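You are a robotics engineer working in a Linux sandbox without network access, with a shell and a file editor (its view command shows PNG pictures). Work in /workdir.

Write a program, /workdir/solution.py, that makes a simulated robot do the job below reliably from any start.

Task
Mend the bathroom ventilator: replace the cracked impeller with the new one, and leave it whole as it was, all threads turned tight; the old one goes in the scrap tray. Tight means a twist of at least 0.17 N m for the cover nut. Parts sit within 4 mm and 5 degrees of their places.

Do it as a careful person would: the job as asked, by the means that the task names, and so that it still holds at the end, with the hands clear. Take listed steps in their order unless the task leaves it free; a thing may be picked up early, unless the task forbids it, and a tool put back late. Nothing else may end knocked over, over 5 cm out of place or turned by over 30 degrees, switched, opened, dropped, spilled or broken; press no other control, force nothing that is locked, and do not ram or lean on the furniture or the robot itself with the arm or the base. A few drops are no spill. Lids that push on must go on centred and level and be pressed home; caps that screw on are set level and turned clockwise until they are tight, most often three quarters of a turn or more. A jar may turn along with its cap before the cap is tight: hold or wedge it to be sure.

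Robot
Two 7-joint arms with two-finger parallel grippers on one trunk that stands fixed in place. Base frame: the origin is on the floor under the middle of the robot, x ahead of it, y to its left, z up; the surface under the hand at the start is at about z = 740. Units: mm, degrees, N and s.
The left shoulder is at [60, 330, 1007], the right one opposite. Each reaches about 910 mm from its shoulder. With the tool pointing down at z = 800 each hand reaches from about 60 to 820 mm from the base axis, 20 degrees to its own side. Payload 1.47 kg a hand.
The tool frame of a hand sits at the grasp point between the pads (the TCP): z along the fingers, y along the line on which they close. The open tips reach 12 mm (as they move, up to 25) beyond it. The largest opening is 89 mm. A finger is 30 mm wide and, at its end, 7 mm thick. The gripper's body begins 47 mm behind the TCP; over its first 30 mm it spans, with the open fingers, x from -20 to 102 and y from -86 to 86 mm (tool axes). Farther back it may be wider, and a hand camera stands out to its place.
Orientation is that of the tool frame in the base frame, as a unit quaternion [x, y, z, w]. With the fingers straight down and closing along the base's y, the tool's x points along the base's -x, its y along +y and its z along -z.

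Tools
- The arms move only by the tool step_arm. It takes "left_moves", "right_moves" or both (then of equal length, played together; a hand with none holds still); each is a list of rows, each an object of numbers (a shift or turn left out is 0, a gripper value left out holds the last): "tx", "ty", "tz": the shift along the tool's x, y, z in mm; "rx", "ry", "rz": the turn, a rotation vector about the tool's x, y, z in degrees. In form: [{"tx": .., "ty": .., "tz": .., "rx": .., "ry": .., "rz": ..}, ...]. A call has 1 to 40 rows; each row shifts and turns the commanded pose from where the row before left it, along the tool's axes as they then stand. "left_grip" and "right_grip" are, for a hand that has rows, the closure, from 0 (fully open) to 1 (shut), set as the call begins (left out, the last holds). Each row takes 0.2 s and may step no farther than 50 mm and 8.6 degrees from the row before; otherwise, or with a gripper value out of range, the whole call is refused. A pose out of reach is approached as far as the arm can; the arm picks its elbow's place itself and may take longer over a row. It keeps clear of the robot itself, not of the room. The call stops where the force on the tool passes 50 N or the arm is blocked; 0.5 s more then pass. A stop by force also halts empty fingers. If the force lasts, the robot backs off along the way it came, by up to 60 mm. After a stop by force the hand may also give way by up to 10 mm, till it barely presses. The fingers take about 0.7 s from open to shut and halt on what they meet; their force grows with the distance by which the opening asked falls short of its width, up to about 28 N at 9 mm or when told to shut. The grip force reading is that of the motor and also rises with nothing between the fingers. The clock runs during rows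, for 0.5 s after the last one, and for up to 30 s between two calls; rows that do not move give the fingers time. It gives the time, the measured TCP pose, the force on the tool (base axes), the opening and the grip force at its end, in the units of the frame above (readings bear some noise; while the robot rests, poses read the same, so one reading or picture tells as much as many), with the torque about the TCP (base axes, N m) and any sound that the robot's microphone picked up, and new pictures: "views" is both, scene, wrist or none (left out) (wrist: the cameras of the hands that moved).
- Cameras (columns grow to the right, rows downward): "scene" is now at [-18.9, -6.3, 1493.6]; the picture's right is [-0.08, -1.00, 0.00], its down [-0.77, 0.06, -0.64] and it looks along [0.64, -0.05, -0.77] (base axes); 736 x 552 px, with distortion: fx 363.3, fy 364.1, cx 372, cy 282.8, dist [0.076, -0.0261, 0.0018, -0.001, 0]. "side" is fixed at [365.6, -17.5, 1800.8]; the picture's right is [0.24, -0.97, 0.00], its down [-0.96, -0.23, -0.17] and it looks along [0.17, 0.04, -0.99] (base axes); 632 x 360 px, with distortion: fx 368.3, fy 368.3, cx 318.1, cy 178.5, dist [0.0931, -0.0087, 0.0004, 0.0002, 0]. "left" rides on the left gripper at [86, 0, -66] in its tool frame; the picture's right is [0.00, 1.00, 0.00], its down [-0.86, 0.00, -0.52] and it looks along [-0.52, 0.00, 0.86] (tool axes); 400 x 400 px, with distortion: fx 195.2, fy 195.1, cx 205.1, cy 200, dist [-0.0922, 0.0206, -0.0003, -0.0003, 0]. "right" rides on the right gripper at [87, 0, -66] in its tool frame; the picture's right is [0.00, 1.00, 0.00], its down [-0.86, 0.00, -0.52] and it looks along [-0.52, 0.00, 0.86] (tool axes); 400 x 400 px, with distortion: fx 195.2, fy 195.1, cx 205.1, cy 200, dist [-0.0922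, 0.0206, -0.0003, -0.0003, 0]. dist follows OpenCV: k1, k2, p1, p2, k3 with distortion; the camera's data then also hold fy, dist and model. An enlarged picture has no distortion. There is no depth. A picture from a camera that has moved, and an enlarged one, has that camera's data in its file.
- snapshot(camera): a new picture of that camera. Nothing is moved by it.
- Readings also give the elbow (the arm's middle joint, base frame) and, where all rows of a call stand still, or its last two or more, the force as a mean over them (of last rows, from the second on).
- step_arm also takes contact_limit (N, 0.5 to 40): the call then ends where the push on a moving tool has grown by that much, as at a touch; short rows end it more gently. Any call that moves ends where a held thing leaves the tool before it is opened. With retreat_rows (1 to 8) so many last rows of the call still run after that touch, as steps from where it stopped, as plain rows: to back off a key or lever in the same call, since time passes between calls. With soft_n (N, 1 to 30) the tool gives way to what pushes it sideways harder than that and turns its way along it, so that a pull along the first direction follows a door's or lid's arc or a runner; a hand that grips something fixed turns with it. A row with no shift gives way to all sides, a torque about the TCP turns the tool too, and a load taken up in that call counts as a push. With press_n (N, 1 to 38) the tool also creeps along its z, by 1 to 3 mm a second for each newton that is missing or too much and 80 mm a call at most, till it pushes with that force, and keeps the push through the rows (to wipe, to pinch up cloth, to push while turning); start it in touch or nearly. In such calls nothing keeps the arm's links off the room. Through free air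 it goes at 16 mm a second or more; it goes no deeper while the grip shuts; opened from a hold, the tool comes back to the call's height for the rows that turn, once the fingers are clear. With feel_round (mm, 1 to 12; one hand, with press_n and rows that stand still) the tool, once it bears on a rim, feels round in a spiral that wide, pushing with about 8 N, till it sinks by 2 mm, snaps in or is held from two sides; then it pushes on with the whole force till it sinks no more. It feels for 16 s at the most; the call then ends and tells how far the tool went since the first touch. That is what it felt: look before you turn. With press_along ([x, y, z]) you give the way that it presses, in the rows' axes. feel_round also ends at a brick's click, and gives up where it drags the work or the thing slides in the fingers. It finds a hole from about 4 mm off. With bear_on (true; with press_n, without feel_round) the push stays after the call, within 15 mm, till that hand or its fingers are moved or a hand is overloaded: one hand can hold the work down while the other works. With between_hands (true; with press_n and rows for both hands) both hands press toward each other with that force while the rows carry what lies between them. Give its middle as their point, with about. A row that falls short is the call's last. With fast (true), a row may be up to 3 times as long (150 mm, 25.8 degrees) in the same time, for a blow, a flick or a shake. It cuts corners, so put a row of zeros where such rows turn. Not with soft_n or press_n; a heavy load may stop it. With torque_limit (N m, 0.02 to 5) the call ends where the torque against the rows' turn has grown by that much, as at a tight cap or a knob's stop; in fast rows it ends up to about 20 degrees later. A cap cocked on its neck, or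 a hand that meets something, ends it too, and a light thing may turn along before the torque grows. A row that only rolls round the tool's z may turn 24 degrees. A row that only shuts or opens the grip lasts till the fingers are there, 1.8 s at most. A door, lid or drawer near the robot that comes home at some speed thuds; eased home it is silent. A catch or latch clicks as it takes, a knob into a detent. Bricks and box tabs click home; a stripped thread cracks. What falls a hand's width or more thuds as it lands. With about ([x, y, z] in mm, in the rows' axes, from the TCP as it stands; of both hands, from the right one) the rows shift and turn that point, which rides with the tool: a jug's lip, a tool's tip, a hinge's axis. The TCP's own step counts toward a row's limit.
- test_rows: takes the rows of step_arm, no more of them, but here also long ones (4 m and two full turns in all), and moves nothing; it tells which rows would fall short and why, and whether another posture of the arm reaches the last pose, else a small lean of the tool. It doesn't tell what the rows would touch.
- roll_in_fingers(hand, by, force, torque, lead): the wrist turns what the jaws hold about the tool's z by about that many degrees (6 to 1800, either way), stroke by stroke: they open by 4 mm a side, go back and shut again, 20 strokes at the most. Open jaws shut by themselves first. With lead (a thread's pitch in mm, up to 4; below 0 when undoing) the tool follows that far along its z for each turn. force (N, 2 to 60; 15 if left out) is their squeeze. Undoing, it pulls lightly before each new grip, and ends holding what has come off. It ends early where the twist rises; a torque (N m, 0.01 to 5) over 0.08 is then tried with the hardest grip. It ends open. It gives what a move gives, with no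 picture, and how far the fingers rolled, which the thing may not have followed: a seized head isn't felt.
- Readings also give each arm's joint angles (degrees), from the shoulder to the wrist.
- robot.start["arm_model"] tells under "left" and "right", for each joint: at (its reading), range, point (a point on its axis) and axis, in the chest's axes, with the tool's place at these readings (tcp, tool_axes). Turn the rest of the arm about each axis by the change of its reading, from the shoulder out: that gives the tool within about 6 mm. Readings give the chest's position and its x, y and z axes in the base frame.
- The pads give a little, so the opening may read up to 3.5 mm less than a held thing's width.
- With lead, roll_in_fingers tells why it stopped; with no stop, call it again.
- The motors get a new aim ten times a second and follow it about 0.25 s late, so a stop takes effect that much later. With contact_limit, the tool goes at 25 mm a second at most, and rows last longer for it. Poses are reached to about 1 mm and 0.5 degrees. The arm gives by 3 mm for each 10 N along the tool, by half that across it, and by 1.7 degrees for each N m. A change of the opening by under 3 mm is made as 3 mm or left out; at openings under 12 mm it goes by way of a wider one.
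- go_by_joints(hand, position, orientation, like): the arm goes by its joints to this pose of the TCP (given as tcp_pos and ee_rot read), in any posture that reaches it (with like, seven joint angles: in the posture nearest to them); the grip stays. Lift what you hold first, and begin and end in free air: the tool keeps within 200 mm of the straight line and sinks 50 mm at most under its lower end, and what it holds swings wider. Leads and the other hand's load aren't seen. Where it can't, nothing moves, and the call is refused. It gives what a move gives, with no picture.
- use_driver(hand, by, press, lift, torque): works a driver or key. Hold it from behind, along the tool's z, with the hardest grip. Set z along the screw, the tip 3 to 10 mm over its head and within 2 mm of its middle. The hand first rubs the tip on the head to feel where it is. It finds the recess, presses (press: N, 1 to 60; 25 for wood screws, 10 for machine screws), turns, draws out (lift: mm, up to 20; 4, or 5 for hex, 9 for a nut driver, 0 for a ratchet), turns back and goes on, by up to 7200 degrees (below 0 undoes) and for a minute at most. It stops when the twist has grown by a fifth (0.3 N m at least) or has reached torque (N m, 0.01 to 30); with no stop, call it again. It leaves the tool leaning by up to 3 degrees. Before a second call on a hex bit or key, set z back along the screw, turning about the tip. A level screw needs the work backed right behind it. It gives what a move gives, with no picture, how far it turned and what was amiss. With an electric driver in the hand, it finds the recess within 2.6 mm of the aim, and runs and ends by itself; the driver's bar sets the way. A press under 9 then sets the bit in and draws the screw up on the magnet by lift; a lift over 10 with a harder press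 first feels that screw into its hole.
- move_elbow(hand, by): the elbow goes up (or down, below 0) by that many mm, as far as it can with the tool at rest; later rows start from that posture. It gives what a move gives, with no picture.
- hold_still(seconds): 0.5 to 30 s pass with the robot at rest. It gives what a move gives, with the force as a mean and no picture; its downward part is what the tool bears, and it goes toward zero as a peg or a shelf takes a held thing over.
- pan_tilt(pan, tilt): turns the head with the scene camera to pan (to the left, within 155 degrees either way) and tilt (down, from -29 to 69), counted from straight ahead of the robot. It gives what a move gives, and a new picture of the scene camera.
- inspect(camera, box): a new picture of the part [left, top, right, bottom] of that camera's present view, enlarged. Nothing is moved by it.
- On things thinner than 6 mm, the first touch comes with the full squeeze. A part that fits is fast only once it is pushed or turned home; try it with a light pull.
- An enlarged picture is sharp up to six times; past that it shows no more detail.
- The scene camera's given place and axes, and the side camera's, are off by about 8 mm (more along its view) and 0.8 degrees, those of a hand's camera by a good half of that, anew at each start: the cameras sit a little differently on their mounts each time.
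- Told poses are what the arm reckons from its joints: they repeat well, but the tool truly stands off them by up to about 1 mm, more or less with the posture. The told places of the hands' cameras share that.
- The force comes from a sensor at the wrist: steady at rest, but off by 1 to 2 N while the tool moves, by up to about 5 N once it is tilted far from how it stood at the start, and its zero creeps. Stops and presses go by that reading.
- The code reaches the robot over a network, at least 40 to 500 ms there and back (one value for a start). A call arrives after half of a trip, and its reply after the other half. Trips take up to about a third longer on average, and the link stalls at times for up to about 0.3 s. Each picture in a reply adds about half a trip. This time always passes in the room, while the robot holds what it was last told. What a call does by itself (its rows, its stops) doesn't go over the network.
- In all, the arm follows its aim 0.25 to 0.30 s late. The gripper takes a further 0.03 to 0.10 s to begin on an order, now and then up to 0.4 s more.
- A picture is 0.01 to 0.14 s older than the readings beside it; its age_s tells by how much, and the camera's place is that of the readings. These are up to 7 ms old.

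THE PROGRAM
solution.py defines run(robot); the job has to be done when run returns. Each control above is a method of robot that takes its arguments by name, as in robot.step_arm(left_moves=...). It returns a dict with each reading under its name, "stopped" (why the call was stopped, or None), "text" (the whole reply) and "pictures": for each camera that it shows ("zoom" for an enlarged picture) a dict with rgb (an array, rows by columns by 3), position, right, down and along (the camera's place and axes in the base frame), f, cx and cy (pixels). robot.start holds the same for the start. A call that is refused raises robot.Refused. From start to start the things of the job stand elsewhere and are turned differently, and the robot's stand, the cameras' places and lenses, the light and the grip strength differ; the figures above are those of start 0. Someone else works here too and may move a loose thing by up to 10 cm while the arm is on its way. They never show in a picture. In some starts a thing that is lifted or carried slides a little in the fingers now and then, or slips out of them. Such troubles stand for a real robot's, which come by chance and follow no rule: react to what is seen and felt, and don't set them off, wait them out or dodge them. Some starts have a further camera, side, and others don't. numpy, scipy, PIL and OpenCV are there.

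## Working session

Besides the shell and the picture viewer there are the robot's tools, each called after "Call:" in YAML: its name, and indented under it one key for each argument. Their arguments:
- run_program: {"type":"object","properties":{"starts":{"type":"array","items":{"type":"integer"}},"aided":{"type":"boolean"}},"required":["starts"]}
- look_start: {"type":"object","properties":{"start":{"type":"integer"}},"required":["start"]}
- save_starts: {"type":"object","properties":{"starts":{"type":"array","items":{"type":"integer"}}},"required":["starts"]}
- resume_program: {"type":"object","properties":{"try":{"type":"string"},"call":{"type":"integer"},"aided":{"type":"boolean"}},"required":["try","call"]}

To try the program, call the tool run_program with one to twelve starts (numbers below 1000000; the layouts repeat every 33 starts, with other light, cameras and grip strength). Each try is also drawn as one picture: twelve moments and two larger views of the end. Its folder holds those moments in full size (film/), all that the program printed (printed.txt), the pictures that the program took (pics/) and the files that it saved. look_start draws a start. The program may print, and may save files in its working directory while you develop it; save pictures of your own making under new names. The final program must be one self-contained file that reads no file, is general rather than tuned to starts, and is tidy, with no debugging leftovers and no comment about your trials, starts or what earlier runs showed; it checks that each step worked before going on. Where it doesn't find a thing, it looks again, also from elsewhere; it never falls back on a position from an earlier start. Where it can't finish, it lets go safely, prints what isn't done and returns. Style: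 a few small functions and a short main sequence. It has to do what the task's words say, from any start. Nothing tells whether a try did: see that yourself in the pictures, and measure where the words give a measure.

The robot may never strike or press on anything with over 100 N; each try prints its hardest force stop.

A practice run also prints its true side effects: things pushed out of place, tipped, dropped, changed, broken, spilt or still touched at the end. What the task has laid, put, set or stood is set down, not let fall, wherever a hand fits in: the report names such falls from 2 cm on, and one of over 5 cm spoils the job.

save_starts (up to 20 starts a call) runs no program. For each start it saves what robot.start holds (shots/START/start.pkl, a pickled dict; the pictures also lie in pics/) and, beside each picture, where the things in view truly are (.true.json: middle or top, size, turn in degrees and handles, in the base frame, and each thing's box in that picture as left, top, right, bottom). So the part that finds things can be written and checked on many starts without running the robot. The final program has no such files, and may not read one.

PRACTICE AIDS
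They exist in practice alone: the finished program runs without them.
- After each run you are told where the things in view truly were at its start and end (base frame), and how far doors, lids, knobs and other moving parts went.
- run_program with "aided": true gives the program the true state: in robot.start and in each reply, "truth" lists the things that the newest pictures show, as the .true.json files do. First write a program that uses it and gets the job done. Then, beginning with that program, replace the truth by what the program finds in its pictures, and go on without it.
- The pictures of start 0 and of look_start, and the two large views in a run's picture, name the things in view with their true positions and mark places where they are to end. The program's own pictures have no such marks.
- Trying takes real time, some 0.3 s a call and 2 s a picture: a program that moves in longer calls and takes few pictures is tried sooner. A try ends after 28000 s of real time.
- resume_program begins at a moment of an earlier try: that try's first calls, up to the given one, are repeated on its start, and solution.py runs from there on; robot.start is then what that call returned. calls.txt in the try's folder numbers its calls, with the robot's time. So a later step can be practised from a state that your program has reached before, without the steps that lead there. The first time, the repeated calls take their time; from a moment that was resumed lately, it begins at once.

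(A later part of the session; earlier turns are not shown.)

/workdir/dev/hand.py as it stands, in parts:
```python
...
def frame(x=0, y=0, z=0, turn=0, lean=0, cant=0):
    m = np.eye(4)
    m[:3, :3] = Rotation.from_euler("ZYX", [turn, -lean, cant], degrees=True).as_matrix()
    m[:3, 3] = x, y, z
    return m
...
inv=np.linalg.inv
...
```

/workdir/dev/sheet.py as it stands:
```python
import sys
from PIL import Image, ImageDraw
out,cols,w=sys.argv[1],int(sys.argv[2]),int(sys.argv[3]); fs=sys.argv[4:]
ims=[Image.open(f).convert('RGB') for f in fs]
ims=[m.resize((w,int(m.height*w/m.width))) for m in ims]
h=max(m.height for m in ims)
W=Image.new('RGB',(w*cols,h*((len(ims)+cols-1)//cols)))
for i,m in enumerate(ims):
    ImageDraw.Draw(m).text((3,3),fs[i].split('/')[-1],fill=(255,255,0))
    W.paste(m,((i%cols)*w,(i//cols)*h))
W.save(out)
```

Call:
run_program:
  starts: [0]
  aided: true

```text
start 0: the program ran to its end; ended at 114 s after 62 calls; force stops 0; side effects: xf nut0 is still touched; picture: runs/014_start0/film.png
truly, at the start (base frame, mm): new impeller middle [461.0, -47.0, 762.0], turned 14.0 degrees; inlet ring middle [645.0, 90.0, 814.0], turned -90.0 degrees; dust filter middle [645.0, 90.0, 829.0], turned -90.0 degrees; louvred cover middle [645.0, 90.0, 836.0], turned -90.0 degrees; cover nut middle [586.0, 149.0, 855.0], turned -90.0 degrees; cover nut middle [704.0, 31.0, 855.0], turned -90.0 degrees; scrap top [555.0, -250.0, 753.0], turned -90.0 degrees; letter box lock of flat 5 middle [412.0, -510.0, 1115.0], turned to 0.0 degrees (shut 0.0, open 90.0); letter box door of flat 6 middle [242.0, -496.0, 1132.0], turned to 0.0 degrees (shut 0.0, open 88.0); letter flap of flat 6 middle [242.0, -496.0, 1165.0], turned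 to -0.0 degrees (shut 0.0, open 80.0); letter flap of flat 8 middle [242.0, -496.0, 1040.0], turned to -0.0 degrees (shut 0.0, open 80.0); letter box door of flat 8 middle [242.0, -496.0, 1007.0], turned to 0.0 degrees (shut 0.0, open 88.0); letter box door of flat 5 middle [512.0, -496.0, 1132.0], turned to 0.0 degrees (shut 0.0, open 88.0); letter box lock of flat 7 middle [412.0, -510.0, 990.0], turned to 0.0 degrees (shut 0.0, open 90.0); letter flap of flat 5 middle [512.0, -496.0, 1165.0], turned to -0.0 degrees (shut 0.0, open 80.0); letter flap of flat 7 middle [512.0, -496.0, 1040.0], turned to -0.0 degrees (shut 0.0, open 80.0)
truly, at the end (base frame, mm): new impeller middle [461.0, -47.0, 762.0], turned 14.0 degrees; inlet ring middle [645.0, 90.0, 814.0], turned -90.0 degrees; dust filter middle [645.0, 90.0, 829.0], turned -90.0 degrees; louvred cover middle [645.0, 90.0, 836.0], turned -90.0 degrees; cover nut middle [586.0, 149.0, 855.0], turned -36.0 degrees; cover nut middle [704.0, 31.0, 855.0], turned -90.0 degrees; scrap top [555.0, -250.0, 753.0], turned -90.0 degrees; ventilator housing middle [645.0, 84.0, 807.0], turned -90.0 degrees; work board middle [615.0, 90.0, 744.0], turned -90.0 degrees; leaflet middle [891.0, 79.0, 873.0], turned -90.0 degrees; letter box lock of flat 5 middle [412.0, -510.0, 1115.0], turned to 0.0 degrees (shut 0.0, open 90.0); letter box door of flat 6 middle [242.0, -496.0, 1132.0], turned to 0.0 degrees (shut 0.0, open 88.0); letter flap of flat 6 middle [242.0, -496.0, 1165.0], turned to -0.0 degrees (shut 0.0, open 80.0); letter flap of flat 8 middle [242.0, -496.0, 1040.0], turned to -0.0 degrees (shut 0.0, open 80.0); letter box door of flat 8 middle [242.0, -496.0, 1007.0], turned to 0.0 degrees (shut 0.0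, open 88.0); letter box door of flat 5 middle [512.0, -496.0, 1132.0], turned to 0.0 degrees (shut 0.0, open 88.0)
truly, parts that move: letter box lock of flat 5 turns from 0 (shut) to 90 (open) degrees: 0 at the start, 0 to 0 on the way, 0 at the end; letter box door of flat 6 turns from 0 (shut) to 88 (open) degrees: 0 at the start, 0 to 0 on the way, 0 at the end; letter flap of flat 6 turns from 0 (shut) to 80 (open) degrees: -0 at the start, -0 to -0 on the way, -0 at the end; letter flap of flat 8 turns from 0 (shut) to 80 (open) degrees: -0 at the start, -0 to -0 on the way, -0 at the end; letter box door of flat 8 turns from 0 (shut) to 88 (open) degrees: 0 at the start, 0 to 0 on the way, 0 at the end; letter box door of flat 5 turns from 0 (shut) to 88 (open) degrees: 0 at the start, 0 to 0 on the way, 0 at the end; letter box lock of flat 7 turns from 0 (shut) to 90 (open) degrees: 0 at the start, 0 to 0 on the way, 0 at the end; letter flap of flat 5 turns from 0 (shut) to 80 (open) degrees: -0 at the start, -0 to -0 on the way, -0 at the end
loose [-30.0, -90.0, -90.0]
roll 0.17 ['fingers rolled: 40.0', 'strokes: 2', 'stopped: the twist at the wrist rose to the torque asked for'] [-88.0, -90.0, -90.0]
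loose [-29.0, -90.0, -90.0]
roll 0.25 ['fingers rolled: 62.0', 'strokes: 3', 'stopped: the twist at the wrist rose to the torque asked for'] [-99.0, -90.0, -90.0]
loose [-67.0, -90.0, -90.0]
roll 0.35 ['fingers rolled: 20.0', 'strokes: 2', 'stopped: the twist at the wrist rose to the torque asked for'] [-101.0, -90.0, -90.0]
loose [-67.0, -90.0, -90.0]
loose [-7.0, -90.0, -90.0]
limit 0.1 stopped in row 22 (left hand): the torque grew by the amount asked; the commanded pose is now the measured one -73 [-0.08  0.02  0.03] [-80.0, -90.0, -90.0]
loose [-20.0, -90.0, -90.0]
limit 0.17 stopped in row 20 (left hand): the torque grew by the amount asked; the commanded pose is now the measured one -67 [ 0.04 -0.05 -0.13] [-88.0, -90.0, -90.0]
loose [-28.0, -90.0, -90.0]
limit 0.25 stopped in row 18 (left hand): the torque grew by the amount asked; the commanded pose is now the measured one -61 [-0.02 -0.03 -0.17] [-90.0, -90.0, -90.0]
loose [-30.0, -90.0, -90.0]
limit 0.35 stopped in row 20 (left hand): the torque grew by the amount asked; the commanded pose is now the measured one -67 [ 0.07 -0.08 -0.22] [-97.0, -90.0, -90.0]
loose [-36.0, -90.0, -90.0]
```

```bash
cd /workdir
cat runs/006_start0/pics/036_zoom.json; echo; cat runs/006_start0/pics/035_left.json; echo; head -c 600 runs/006_start0/calls.txt
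cat > dev/v0.py <<'E'
import sys,json,pickle; sys.path.insert(0,'/workdir/dev')
from hand import *
from scipy.optimize import least_squares
from scipy.ndimage import map_coordinates
def nudge(v):
    m=frame(*v[:3]); m[:3,:3]=Rotation.from_rotvec(v[3:],degrees=True).as_matrix(); return m
def apply(m,p): return p@m[:3,:3].T+m[:3,3]
class View:
    def __init__(s,pic):
        s.rgb=np.asarray(pic['rgb']).astype(np.float32)
        s.told=np.eye(4); s.told[:3]=np.c_[pic['right'],pic['down'],pic['along'],pic['position']]
        s.f=np.array([pic['f'],pic.get('fy',pic['f'])]); s.c=np.array([pic['cx'],pic['cy']]); s.dist=pic.get('dist',[0]*5)
        s.place=s.told
    def project(s,p,place=None):
        q=apply(inv(s.place if place is None else place),p); x,y=q[...,0]/q[...,2],q[...,1]/q[...,2]
        k1,k2,p1,p2,k3=s.dist; r=x*x+y*y; k=1+r*(k1+r*(k2+r*k3))
        return np.stack([x*k+2*p1*x*y+p2*(r+2*x*x),y*k+p1*(r+2*y*y)+2*p2*x*y],-1)*s.f+s.c
    def sample(s,uv): return cv2.remap(s.rgb,uv.astype(np.float32),None,cv2.INTER_CUBIC,borderMode=cv2.BORDER_REPLICATE)
    def top(s,m,half,res):
        g=np.arange(-half,half+res/2,res); X,Y=np.meshgrid(g,g)
        return s.sample(s.project(apply(m,np.dstack([X,Y,0*X]))))
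def load(f):
    d=json.load(open(f[:-4]+'.json')); d['rgb']=cv2.imread(f)[...,::-1]; return View(d)
def circle(r,z,c=(0,0),n=48):
    a=np.arange(n)*2*np.pi/n
    return np.c_[c[0]+r*np.cos(a),c[1]+r*np.sin(a),z+0*a,-np.sin(a),np.cos(a),0*a]
def line(a,b,z,n=24):
    t=(np.arange(n)+.5)/n; a,b=np.array(a,float),np.array(b,float); d=(b-a)/np.linalg.norm(b-a)
    return np.c_[a+np.outer(t,b-a),z+0*t,np.tile(d,(n,1)),0*t]
def square(h,z):
    c=[(-h,-h),(h,-h),(h,h),(-h,h)]
    return np.vstack([line(c[i-1],c[i],z) for i in range(4)])
def edges(v,m,model,reach):
    uv=v.project(apply(m,model[:,:3])); t=v.project(apply(m,model[:,:3]+model[:,3:6]*.1))-uv
    n=t[:,::-1]*[1,-1]/np.linalg.norm(t,axis=1)[:,None]
    s=np.arange(-reach,reach+.01,.1); P=uv[:,None]+n[:,None]*s[:,None]
    g=np.linalg.norm(v.sample(P+n[:,None]*.8)-v.sample(P-n[:,None]*.8),axis=2)
    i=g.argmax(1); k=np.arange(len(i))
    ok=(i>0)&(i<len(s)-1)&(g[k,i]>15)&(uv>2).all(1)&(uv<397).all(1)
    return model[ok,:3],P[k,i][ok],n[ok]
E
cat > dev/t1.py <<'E'
from v0 import *
V=pickle.load(open('/workdir/runs/013_start0/views.pkl','rb'))
vs=[View(p) for _,p,_ in V]
model=square(75,38)
x=np.zeros(12);m0=frame(645,90,809)
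for reach in (14,8,4,2,2):
    for v in vs: v.place=v.told@nudge(x[6:])
    E=[edges(v,m0@nudge(x[:6]),model,reach) for v in vs]
    def res(x): return np.concatenate([((v.project(apply(m0@nudge(x[:6]),P),v.told@nudge(x[6:]))-uv)*n).sum(1) for v,(P,uv,n) in zip(vs,E)]+[x/np.array([50,50,.001,.001,.001,20,20,20,20,3,3,3])])
    r=least_squares(res,x,loss='cauchy',f_scale=reach/4);x=r.x;print(x,np.median(abs(r.fun)),len(r.fun))
np.save('/workdir/dev/mount0.npy',x[6:])
out=[]
for v in vs:
    v.place=v.told@nudge(x[6:]);P,uv,n=edges(v,m0@nudge(x[:6]),model,2)
    r=least_squares(lambda y:((v.project(apply(m0@nudge(y),P))-uv)*n).sum(1),x[:6],loss='cauchy',f_scale=.3);print(r.x,np.median(abs(r.fun)))
    out.append(v.top(m0@nudge(r.x)@frame(z=38),80,.2))
cv2.imwrite('/workdir/pics/s.png',np.hstack(out[1::2])[...,::-1])
E
cd dev && python3 t1.py
```

```text
{"position": [453.6, 357.9, 883.1], "right": [0.5559, 0.8312, -0.0024], "down": [0.7113, -0.4743, 0.5187], "along": [0.4301, -0.29, -0.855], "f": 466.5, "cx": 187.2, "cy": 123.3, "age_s": 0.02}
{"position": [453.4, 357.9, 882.9], "right": [0.5559, 0.8312, -0.0018], "down": [0.711, -0.4744, 0.5189], "along": [0.4306, -0.2897, -0.8549], "f": 195.2, "cx": 205.1, "cy": 200.0, "fy": 195.1, "dist": [-0.0922, 0.0206, -0.0003, -0.0003, 0], "model": "radial", "age_s": 0.047}
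1 2.9 s step_arm
2 5.7 s step_arm
3 6.7 s step_arm
4 7.7 s step_arm
5 9.1 s step_arm
6 13.2 s step_arm
7 17.3 s step_arm
8 21.1 s step_arm
9 25.0 s step_arm
10 29.1 s step_arm
11 33.0 s step_arm
12 36.9 s step_arm
13 41.0 s step_arm
14 44.9 s step_arm
15 48.8 s step_arm
16 52.6 s step_arm
17 56.5 s step_arm
18 60.6 s step_arm
19 61.9 s step_arm
20 63.1 s step_arm
21 64.0 s step_arm
22 66.5 s step_arm
23 68.4 s step_arm
24 69.4 s step_arm
25 70.3 s step_arm
26 70.4 s inspect
27 71.8 s step_arm
28 80.4 s step_arm
29 81.3 s step_arm
30 82.2 s step_arm
31 83.6 s step_arm
32 87.7 s step_arm
33 92.1[-0.2   0.36 -0.   -0.   -0.    2.77 -7.02  2.41 -1.26 -0.05  1.03 -2.63] 0.2436357194433138 390
[-0.27  0.35 -0.   -0.   -0.    0.36 -4.    2.57 -1.61  0.06 -0.06 -0.49] 0.15476562739719657 386
[-0.26  0.38 -0.    0.    0.    0.32 -3.98  2.66 -1.67  0.08 -0.06 -0.44] 0.13058296144436432 377
[-0.25  0.38 -0.   -0.    0.    0.1  -3.75  2.72 -1.7   0.11 -0.14 -0.27] 0.12868306418088005 366
[-0.25  0.38 -0.   -0.    0.    0.1  -3.77  2.69 -1.68  0.11 -0.13 -0.26] 0.10451748540224083 365
[-0.14  0.33  0.06 -0.24  0.24  0.1 ] 0.14513542583474057
[-0.33  0.43 -0.04  0.05  0.26  0.06] 0.10591321022094217
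[-0.19  0.4  -0.04 -0.04  0.04  0.12] 0.11239359756899536
[-0.33  0.41  0.05  0.05  0.1   0.1 ] 0.11552467648694396[ WARN:0@0.597] global loadsave.cpp:1063 imwrite_ Unsupported depth image for selected encoder is fallbacked to CV_8U.
```

View /workdir/pics/s.png

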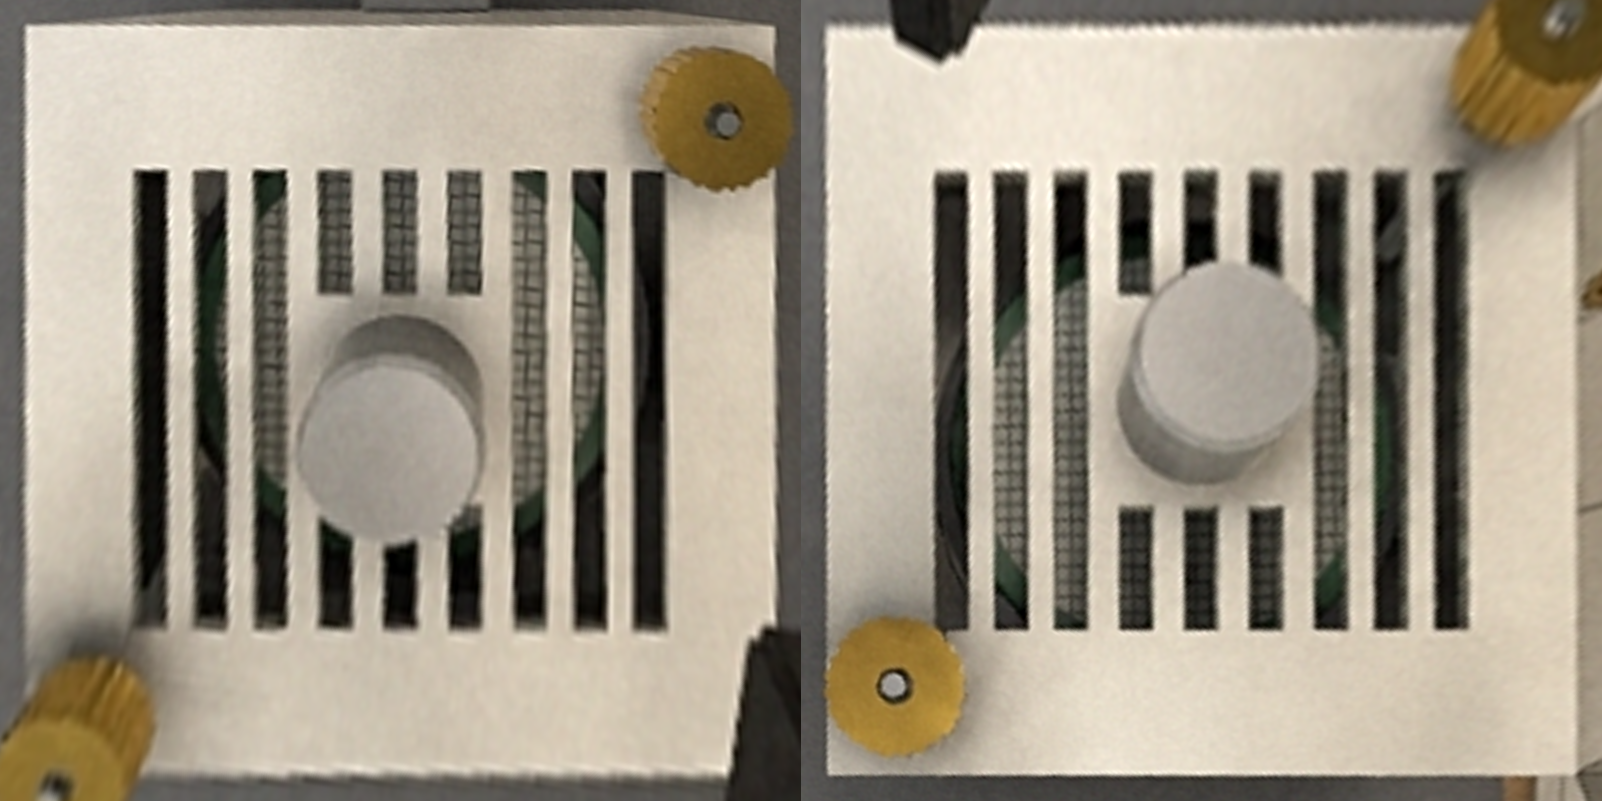

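```bash
cd /workdir && python3 dev/sheet.py pics/s.png 4 400 runs/006_start0/pics/090_zoom.png runs/007_start0/pics/{101,104,117,121}_zoom.png runs/010_start0/pics/{179,191,194,200,211}_zoom.png runs/011_start0/pics/296_zoom.png runs/011_start0/pics/{245,262,278,294}_left.png runs/007_start0/pics/111_left.png
```

```text
(no output)
```

View /workdir/pics/s.png

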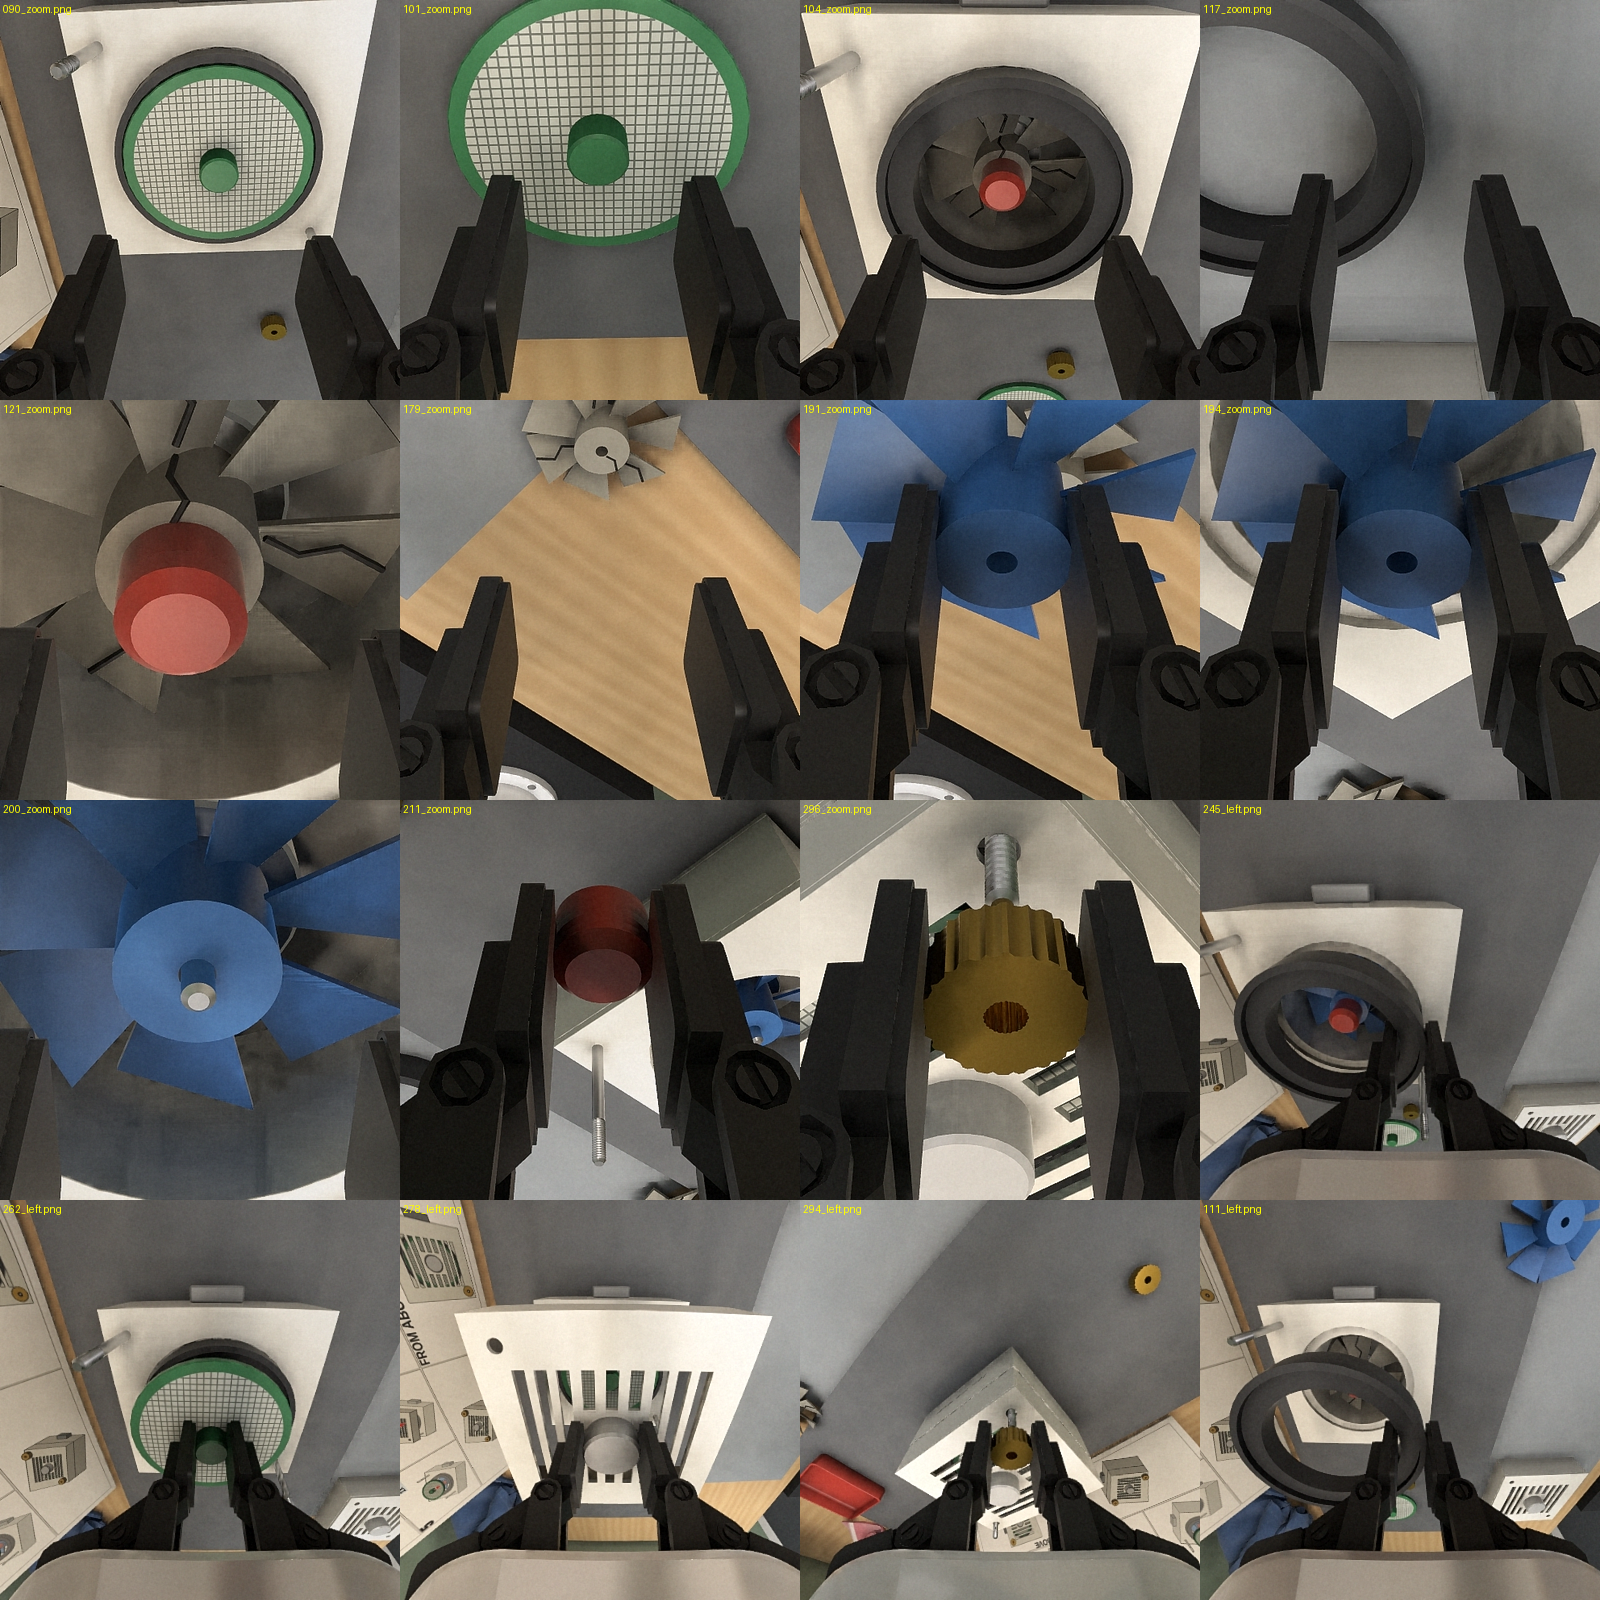

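```bash
cd /workdir && cat > dev/t2.py <<'E'
from v0 import *
import glob
# colour statistics over the saved starts
def hsv(c): return cv2.cvtColor(np.float32(c).reshape(1,1,3)/255,cv2.COLOR_RGB2HSV)[0,0]
for cam in ('left','scene'):
  S={}
  for n in range(20):
    v=load(f'/workdir/shots/{n}/pics/000_{cam}.png');T={t['name']:t for t in json.load(open(f'/workdir/shots/{n}/pics/000_{cam}.true.json'))['things']}
    if 'louvred cover' not in T: continue
    c=np.array(T['louvred cover']['centre']);c[2]=0
    P={'cover':c+[-25,-60,847],'board':c+[-120,250,749],'mat':c+[-330,-60,740],'wood':c+[-250,330,740],'nut':c+[-59,59,858]}
    if 'new impeller' in T:P['new']=T['new impeller']['centre']
    if 'scrap' in T:P['tray']=T['scrap']['top']
    for k,p in P.items():
        S.setdefault(k,[]).append(hsv(np.median(v.top(frame(*p),7,1).reshape(-1,3),0)))
  for k,a in S.items():
    a=np.array(a);print(cam,k,' '.join('%d/%d/%d'%(h,s*100,v*100) for h,s,v in a))
E
cd dev && python3 t2.py; cd ..; python3 dev/sheet.py pics/s.png 7 228 $(for n in $(seq 0 19); do echo shots/$n/pics/000_left.png; done)
```

```text
left cover 38/8/96 45/18/12 29/9/16 54/7/94 28/14/99 68/2/93 35/8/86 169/3/97 31/9/96 51/8/99 188/6/99 29/6/87 32/5/94 31/23/9 32/21/14 33/16/70 59/16/13 47/5/99 36/17/12 32/14/71
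left board 34/4/40 101/1/40 221/3/48 165/3/37 16/7/43 63/2/39 23/3/36 207/11/46 4/2/38 79/4/41 205/11/50 228/2/36 203/0/42 21/5/32 28/10/36 37/8/25 87/5/38 53/1/44 39/0/42 27/7/25
left mat 79/1/62 132/1/61 209/4/71 185/6/61 16/6/57 65/2/62 43/2/56 204/11/68 10/1/61 87/3/65 207/12/72 217/5/55 210/2/59 27/2/52 32/10/47 56/4/45 87/5/62 59/1/62 177/0/60 35/7/50
left wood 33/42/77 34/42/72 32/37/84 34/42/64 31/46/74 34/43/72 33/44/68 37/34/80 32/44/66 36/44/78 36/31/81 33/40/65 33/37/75 32/44/64 32/48/62 33/48/50 36/43/72 33/43/81 33/39/78 32/47/53
left nut 39/62/46 40/61/42 41/61/48 43/58/42 36/61/51 39/64/46 38/56/37 44/42/38 39/68/37 42/61/43 44/54/47 39/59/36 41/62/77 39/70/33 38/67/46 38/58/29 41/48/41 40/65/39 40/65/43 39/71/30
left new 214/44/72 213/55/62 214/53/62 214/43/78 219/38/65 214/37/76 214/45/66 215/54/82 216/61/45 214/38/75 215/54/84 217/45/64 215/69/38 215/49/54 218/34/61 216/42/43 211/49/67 218/26/86 215/45/76 217/40/43
left tray 5/67/64 4/70/69 4/69/81 5/69/56 5/71/63 5/71/70 5/72/60 3/61/64 3/70/33 5/71/62 3/64/71 4/69/57 195/1/41 5/74/53 5/73/61 5/75/40 6/68/62 5/70/71 4/71/66 5/75/45
scene cover 59/6/92 32/14/89 42/4/82 40/12/65 33/13/72 77/5/88 42/11/89 59/5/79 26/16/86 35/14/88 61/4/76 77/6/85 64/4/88 30/13/85 39/11/91 34/13/36 47/12/97 35/10/84 34/14/87 36/10/65
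scene board 179/3/39 21/5/35 210/6/35 41/5/24 14/3/28 183/4/34 47/3/34 193/6/35 19/8/33 29/7/35 204/7/32 196/7/34 200/6/36 20/5/32 41/5/36 63/1/21 52/9/36 25/2/35 31/6/34 36/3/23
scene mat 191/6/61 27/5/51 211/7/50 80/2/39 20/3/36 173/4/52 64/2/51 192/6/53 27/9/55 43/6/54 202/8/47 192/9/54 198/7/53 14/2/55 49/6/45 164/3/41 50/9/58 38/4/51 40/5/49 66/3/45
scene wood 37/39/73 32/45/63 35/37/63 33/47/44 31/47/47 38/40/63 35/43/65 37/39/64 29/48/59 33/45/68 37/37/58 39/37/61 35/40/60 30/44/66 34/45/64 33/44/45 36/47/73 33/44/68 32/45/63 32/44/49
scene nut 43/63/38 31/16/51 37/32/39 36/19/27 40/64/31 50/8/58 36/17/54 192/4/8 35/67/31 41/54/28 43/59/27 44/63/31 42/43/32 33/23/42 40/60/38 40/18/39 41/67/40 21/20/9 27/26/35 27/20/23
scene new 214/48/64 215/61/37 217/81/21 213/63/21 217/53/34 214/45/65 215/74/27 215/55/60 216/59/34 219/55/26 216/79/25 213/56/63 215/44/69 217/70/24 215/64/30 215/58/26 213/69/27 216/30/66 215/54/25 217/58/19
scene tray 4/65/59 4/72/58 4/70/54 5/70/38 5/71/44 5/66/56 5/71/58 3/58/54 10/16/22 5/71/55 3/68/49 4/63/53 4/66/57 4/70/54 5/71/57 5/65/35 6/73/60 4/67/59 4/69/59 5/71/39
```

View /workdir/pics/s.png

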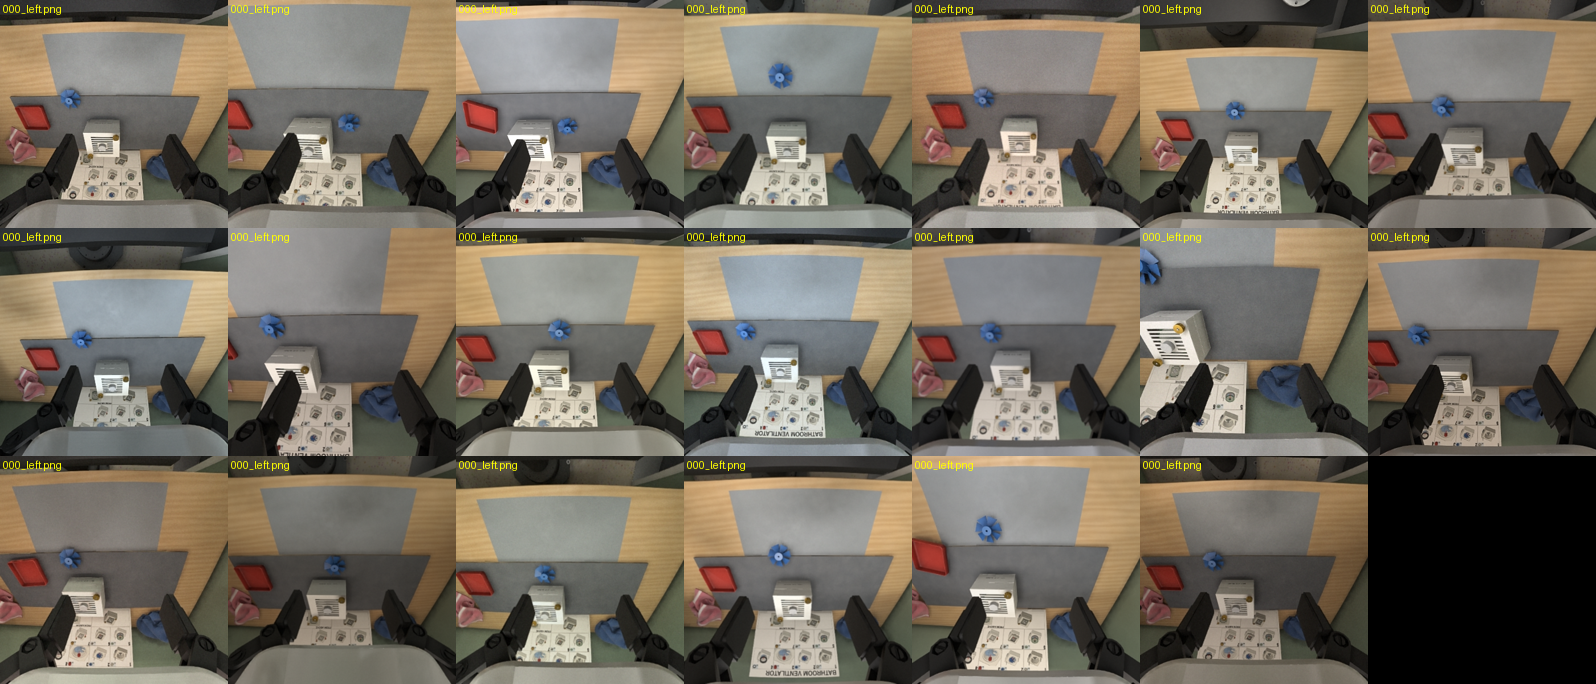

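```bash
cd /workdir && mkdir -p src && cat > src/a_geometry.py <<'E'
"""Replaces the cracked impeller of a bathroom ventilator.

The left hand does the work and finds each part by fitting its outline to pictures
of the hand's camera. The right hand holds the housing down while the cap is pulled.
A pose is [x, y, z, turn, lean, cant] in mm and degrees: of a part's foot, or of the
fingertips, with x towards the hand's camera and z up the fingers.
"""
from dataclasses import dataclass, replace

import cv2
import numpy as np
from numpy.linalg import inv, norm
from scipy.optimize import least_squares
from scipy.spatial.transform import Rotation

UP, TURN, LEAN = np.eye(6)[2:5]
TABLE, BOARD = 740, 749


class Trouble(Exception):
    """A step did not work."""


# ---------------------------------------------------------------- geometry

def wrap(angle, period=360):
    return (angle + period / 2) % period - period / 2


def frame(x=0, y=0, z=0, turn=0, lean=0, cant=0):
    matrix = np.eye(4)
    matrix[:3, :3] = Rotation.from_euler("ZYX", [turn, -lean, cant], degrees=True).as_matrix()
    matrix[:3, 3] = x, y, z
    return matrix


def pose_of(matrix):
    turn, pitch, cant = Rotation.from_matrix(matrix[:3, :3]).as_euler("ZYX", degrees=True)
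    return np.array([*matrix[:3, 3], turn, -pitch, cant])


def upright(x, y, z, turn=0):
    return np.array([x, y, z, turn, 0, 0], float)


def apply(matrix, points):
    return points @ matrix[:3, :3].T + matrix[:3, 3]


def bearing(start, end):
    return np.degrees(np.arctan2(end[1] - start[1], end[0] - start[0]))


def grid(*axes):
    return np.stack(np.meshgrid(*axes), -1).reshape(-1, len(axes)).astype(float)


# ---------------------------------------------------------------- parts

NEAR, FAR = 1, -1


def circle(radius, z, half=0, count=40):
    """Edge points: place, direction, and the half (as seen from the camera) that shows."""
    angle = np.arange(count) * 2 * np.pi / count
    cos, sin, one = np.cos(angle), np.sin(angle), np.ones(count)
    return np.c_[radius * cos, radius * sin, z * one, -sin, cos, 0 * one, half * one]


def lines(xs, ys, z, direction):
    points = grid(xs, ys, [z])
    return np.c_[points, np.tile([*direction, 0, 0], (len(points), 1))]


def square(half, z):
    along = np.linspace(8 - half, half - 8, 22)
    return np.r_[lines(along, [-half, half], z, (1, 0)), lines([-half, half], along, z, (0, 1))]


@dataclass(eq=False)
class Part:
    name: str
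    radius: float
    height: float
    edges: np.ndarray
    face: np.ndarray          # points that show the part's colour
    colour: tuple             # hue, its tolerance, least and most saturation, least and most value
    grip: tuple = (0, 0, 0)   # width, and the fingertips' height and place to the side
    seat: tuple = (0, 0, 0)   # pose in the housing
    period: int = 0           # the turn after which it looks the same; 0 if round
    pose: np.ndarray = None


BRASS, RED = (44, 14, .35, 1, .1, 1), (2, 14, .3, 1, .08, 1)
GREEN, BLUE = (135, 35, .2, 1, .1, 1), (216, 16, .22, 1, .1, 1)
WHITE, GREY, BLACK = (0, 180, 0, .25, .45, 1), (0, 180, 0, .33, .15, 1), (0, 180, 0, .35, 0, .45)

NUT = Part("cover nut", 12.5, 16, np.r_[circle(12, 16), circle(3.1, 16), circle(12, 0, NEAR)],
           circle(8, 16), BRASS, (24.5, 2, 0))
COVER = Part("cover", 75, 54,
             np.r_[square(75, 38), circle(17, 38, NEAR),
                   lines(range(-40, 41, 8), [-53.2, -21.8, 21.8, 53.2], 38, (1, 0)),
                   lines([-46, 46], np.linspace(-50, 50, 9), 38, (0, 1))],
             square(62, 38), WHITE, (34, 40, 0), (0, 0, 60, -90), 180)
FILTER = Part("dust filter", 51, 20,
              np.r_[circle(51, 5, FAR), circle(45, 5), circle(10, 20, FAR), circle(10, 5, NEAR)],
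              circle(48, 5), GREEN, (20, 7, 0), (0, 0, 70, -90))
RING = Part("inlet ring", 56, 18,
            np.r_[circle(56, 18), circle(52, 18, FAR), circle(38.5, 14), circle(38.5, 0, FAR),
                  circle(56, 0, NEAR)],
            circle(46, 14), BLACK, (17.5, 6, 47.3), (0, 0, 56, -90))
CAP = Part("spinner cap", 11, 17, np.r_[circle(8, 17), circle(11, 13), circle(11, 0, NEAR)],
           circle(5, 17), RED, (22, 3, 0), (0, 0, 48, 45))
NEW = Part("new impeller", 45, 26, np.r_[circle(15, 26, count=60), circle(3.2, 26, count=20)],
           circle(10, 26), BLUE, (30, 15, 0), (0, 0, 22, 45))
OLD = replace(NEW, name="cracked impeller", colour=GREY)
HOUSING = Part("housing", 75, 60, square(75, 60), square(66, 60), WHITE, period=90)
TRAY = Part("scrap tray", 65, 26, square(65, 26), square(58, 26), RED, period=90)


E
cat > src/b_vision.py <<'E'
# ---------------------------------------------------------------- vision

class View:
    """A picture with its camera's true place and a mask of what the hand hides."""

    def __init__(self, picture, mount, hidden=()):
        self.told = np.eye(4)
        self.told[:3] = np.transpose([picture[k] for k in ("right", "down", "along", "position")])
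        self.place = self.told @ frame(*mount)
        self.focus, self.centre = picture["f"], np.array([picture["cx"], picture["cy"]])
        self.distortion = picture.get("dist", np.zeros(5))
        self.rgb = cv2.GaussianBlur(np.float32(picture["rgb"]), (0, 0), 0.8)
        self.hsv = cv2.cvtColor(self.rgb / 255, cv2.COLOR_RGB2HSV)
        dy, dx = np.gradient(np.log(self.rgb + 25), axis=(0, 1))
        self.slopes = np.dstack([(a * b).mean(2) for a, b in ((dx, dx), (dx, dy), (dy, dy))])
        self.clear = np.ones(self.rgb.shape[:2], np.uint8)
        for corners in hidden:
            cv2.fillConvexPoly(self.clear, cv2.convexHull(np.int32(self.project(corners))), 0)

    def project(self, points):
        local = apply(inv(self.place), points)
        x, y = np.moveaxis(local[..., :2] / np.maximum(local[..., 2:], 1), -1, 0)
        k1, k2, p1, p2, k3 = self.distortion
        r = np.minimum(x * x + y * y, 4)
        k = 1 + r * (k1 + r * (k2 + r * k3)) + 2 * (p1 * y + p2 * x)
        return np.stack([x * k + p2 * r, y * k + p1 * r], -1) * self.focus + self.centre

    def pixel_size(self, pose):
        return apply(inv(self.place), pose[:3])[2] / self.focus

    def outline(self, part, pose):
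        """The part's edge points that face the camera, with their normals in the picture."""
        eye = apply(inv(frame(*pose)), self.place[:3, 3])
        points, along, half = part.edges[:, :3], part.edges[:, 3:6], part.edges[:, 6]
        shows = half * ((eye - points) * points)[:, :2].sum(1) >= 0
        here, ahead = (self.project(apply(frame(*pose), p[shows])) for p in (points, points + along))
        normals = (ahead - here)[:, ::-1] * [1, -1]
        return points[shows], normals / (norm(normals, axis=1, keepdims=True) + 1e-9)


def sample(image, pixels):
    """The image's values at an array of pixel places; 0 outside of it."""
    flat = np.float32(pixels).reshape(-1, 2)
    block = np.resize(flat, (len(flat) // 1024 + 1, 1024, 2))
    values = cv2.remap(image, block, None, cv2.INTER_LINEAR).reshape(-1, *image.shape[2:])
    return values[:len(flat)].reshape(pixels.shape[:-1] + image.shape[2:])


def mean_where_clear(view, pixels, values):
    clear = sample(view.clear, pixels)
    return (values * clear).sum(-1) / np.maximum(clear.sum(-1), 0.45 * clear.shape[-1])


def colour_match(view, part, pose, shifts):
    """For each shift of the pose, the share of the part's face that has its colour."""
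    pixels = view.project(apply(frame(*pose), part.face[::3, :3]) + shifts[:, None])
    hue, saturation, value = np.moveaxis(sample(view.hsv, pixels.round()), -1, 0)
    wanted, spread, pale, deep, dark, bright = part.colour
    return mean_where_clear(view, pixels, (abs(wrap(hue - wanted)) <= spread)
                            & (pale <= saturation) & (saturation <= deep)
                            & (dark <= value) & (value <= bright + 0.01))


def edge_match(view, part, pose, shifts):
    """For each shift of the pose, how well edges run along the outline: 0 by chance, 1 at best."""
    points, normals = view.outline(part, pose)
    pixels = view.project(apply(frame(*pose), points) + shifts[:, None])
    xx, xy, yy = np.moveaxis(sample(view.slopes, pixels), -1, 0)
    nx, ny = normals.T
    along = ((xx - yy) * (nx * nx - ny * ny) + 4 * xy * nx * ny) / (xx + yy + 0.018 ** 2)
    return mean_where_clear(view, pixels, along)


def match(view, part, pose):
    here = np.zeros((1, 3))
    colour = colour_match(view, part, pose, here)[0]
    return edge_match(view, part, pose, here)[0] * min(colour / 0.6, 1)


def edge_misfit(view, part, pose, reach):
    """Finds the edges within reach (pixels) of the outline; gives pose -> their distances from it."""
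    points, normals = view.outline(part, pose)
    steps = np.linspace(-reach, reach, 41)
    across = view.project(apply(frame(*pose), points))[:, None] + normals[:, None] * steps[:, None]
    half = 0.75 * normals[:, None]
    contrast = norm(sample(view.rgb, across + half) - sample(view.rgb, across - half), axis=2)
    best = contrast.argmax(1)
    peak = np.maximum(contrast - 0.8 * contrast.max(1, keepdims=True), 1e-6)
    peak *= abs(steps - steps[best, None]) < 1.5
    found = (across * peak[..., None]).sum(1) / peak.sum(1, keepdims=True)
    good = (best % 40 > 0) & (contrast.max(1) > 5)
    good &= sample(view.clear, across + half).all(1) & sample(view.clear, across - half).all(1)
    points, found, normals = points[good], found[good], normals[good]
    return lambda trial: ((view.project(apply(frame(*trial), points)) - found) * normals).sum(1)


def refine(view, part, pose, level=False):
    """Fits the pose to the edges; if level, its height and tilt are kept."""
    slack = np.array([30, 30, 5, 30 if part.period else 0.01, 8, 8])
    if level:
        slack[[2, 4, 5]] = 0.001
    start = pose
    for reach in (5, 4, 3, 2):
        misfit = edge_misfit(view, part, pose, reach)
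        pose = start + least_squares(lambda d: np.r_[misfit(start + d), d / slack], pose - start,
                                     loss="cauchy", f_scale=reach / 5).x
    return pose


def detect(view, part, guess, span, swing=6, level=False):
    """The part's best pose within span (mm) and swing (degrees) of the guess, and its match."""
    step = min(2.5 * abs(view.pixel_size(guess)), part.radius / 6, 4)
    offsets = np.arange(-span, span + step, step)
    shifts = grid(offsets, offsets, [0])
    turns = np.arange(-swing, swing, np.degrees(step / part.radius)) if part.period else [0]
    shifts = shifts[colour_match(view, part, guess, shifts) > 0.5]
    if not len(shifts):
        return guess, 0
    scores = np.array([edge_match(view, part, guess + turn * TURN, shifts) for turn in turns])
    turn, shift = np.unravel_index(scores.argmax(), scores.shape)
    pose = refine(view, part, guess + upright(*shifts[shift], turns[turn]), level)
    return pose, match(view, part, pose)


E
cat > dev/vt.py <<'E'
import json,glob,sys,time,pickle
exec(open('/workdir/src/a_geometry.py').read()+open('/workdir/src/b_vision.py').read())
np.set_printoptions(precision=2,suppress=True,linewidth=200)
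def pic(f):
    d=json.load(open(f[:-4]+'.json')); d['rgb']=cv2.imread(f)[...,::-1]; return d
def draw(v,part,pose,txt='',k=2):
    im=cv2.resize(np.uint8(v.rgb*(.6+.4*v.clear[...,None])+(1-v.clear[...,None])*np.array([0,0,70])),None,fx=k,fy=k,interpolation=cv2.INTER_CUBIC)
    P,n=v.outline(part,pose)
    for u in (v.project(apply(frame(*pose),P))+.5)*k-.5: cv2.circle(im,tuple(np.int32(np.clip(u,-1e4,1e4)*16)),20,(255,0,255),-1,cv2.LINE_AA,4)
    cv2.putText(im,txt,(5,22),0,.7,(255,255,0),2)
    return im
def sheet(ims,cols,w,f='/workdir/pics/s.png'):
    ims=[cv2.resize(i,(w,w),interpolation=cv2.INTER_AREA) for i in ims]
    while len(ims)%cols: ims.append(0*ims[0])
    cv2.imwrite(f,np.vstack([np.hstack(ims[i:i+cols]) for i in range(0,len(ims),cols)])[...,::-1])
E
cat > dev/t3.py <<'E'
from vt import *
m=np.load('mount0.npy');M=frame(*m[:3]);M[:3,:3]=Rotation.from_rotvec(m[3:],degrees=True).as_matrix();mount=pose_of(M)
R='/workdir/runs/%03d_start0/pics/%s.png'
cases=[(6,'036_zoom',NUT,[524,310,749]),(6,'090_zoom',FILTER,[645,90,819]),(7,'101_zoom',FILTER,[620,400,749]),(7,'104_zoom',RING,[645,90,805]),(7,'116_left',RING,[370,150,740]),(7,'121_zoom',CAP,[645,90,797]),(10,'160_zoom',CAP,[690,260,749]),(10,'200_zoom',NEW,[644,91,771]),(10,'182_zoom',NEW,[461,-47,749]),(9,'151_zoom',OLD,[644,91,771]),(7,'119_left',HOUSING,[645,90,749]),(6,'075_left',COVER,[645,90,809,-90])]
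ims=[]
for r,f,part,g in cases:
    v=View(pic(R%(r,f)),mount);t=time.time()
    p,s=detect(v,part,upright(*g),12,level=True);q=refine(v,part,p)
    print(f,part.name,p,'%.2f'%s,q-p,'%.2f'%match(v,part,q),'%.1fs'%(time.time()-t))
    ims.append(draw(v,part,p,f))
sheet(ims[:6],3,640);sheet(ims[6:],3,640,'/workdir/pics/s2.png')
E
cd dev && python3 t3.py
```

```text
036_zoom cover nut [525.01 310.52 749.     0.     0.    -0.  ] 0.77 [ 1.31 -1.11 -0.69  0.    3.04 -2.98] 0.80 0.1s
090_zoom dust filter [639.4   90.83 819.     0.    -0.     0.  ] 0.67 [-0.02 -0.2   0.2  -0.   -0.17  0.56] 0.73 0.0s
101_zoom dust filter [620.92 402.85 749.     0.     0.     0.  ] 0.42 [ 0.14 -0.77  1.84 -0.   -0.33 -0.66] 0.53 0.1s
104_zoom inlet ring [642.22  92.18 805.     0.    -0.     0.  ] 0.51 [ 0.07 -0.22  0.4   0.   -0.07 -0.01] 0.52 0.0s
116_left inlet ring [369.12 149.56 740.     0.     0.     0.  ] 0.65 [ 0.35  0.17  1.51 -0.    1.75  1.1 ] 0.65 0.1s
121_zoom spinner cap [642.25  92.9  797.    -0.     0.     0.  ] 0.60 [-0.12 -2.49  3.41  0.   -0.12  1.28] 0.73 0.1s
160_zoom spinner cap [689.52 260.1  749.    -0.    -0.    -0.  ] 0.87 [1.17 1.26 2.23 0.   0.44 0.83] 0.88 0.1s
200_zoom new impeller [643.23  91.46 771.     0.    -0.    -0.  ] 0.79 [ 0.13  0.22  0.45 -0.   -0.11  0.03] 0.79 0.1s
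182_zoom new impeller [451.95 -46.7  749.    -0.     0.     0.  ] 0.73 [4.09 0.59 1.22 0.   7.38 0.  ] 0.92 0.0s
151_zoom cracked impeller [643.18  91.4  771.    -0.    -0.    -0.  ] 0.72 [-0.02  0.07  0.1   0.   -0.14  0.07] 0.72 0.0s<string>:225: RuntimeWarning: invalid value encountered in divide
<string>:225: RuntimeWarning: divide by zero encountered in divide
Traceback (most recent call last):
  File "/workdir/dev/t3.py", line 8, in <module>
    p,s=detect(v,part,upright(*g),12,level=True);q=refine(v,part,p)
        ~~~~~~^^^^^^^^^^^^^^^^^^^^^^^^^^^^^^^^^^
  File "<string>", line 241, in detect
  File "<string>", line 225, in refine
ValueError: Residuals are not finite in the initial point.
```

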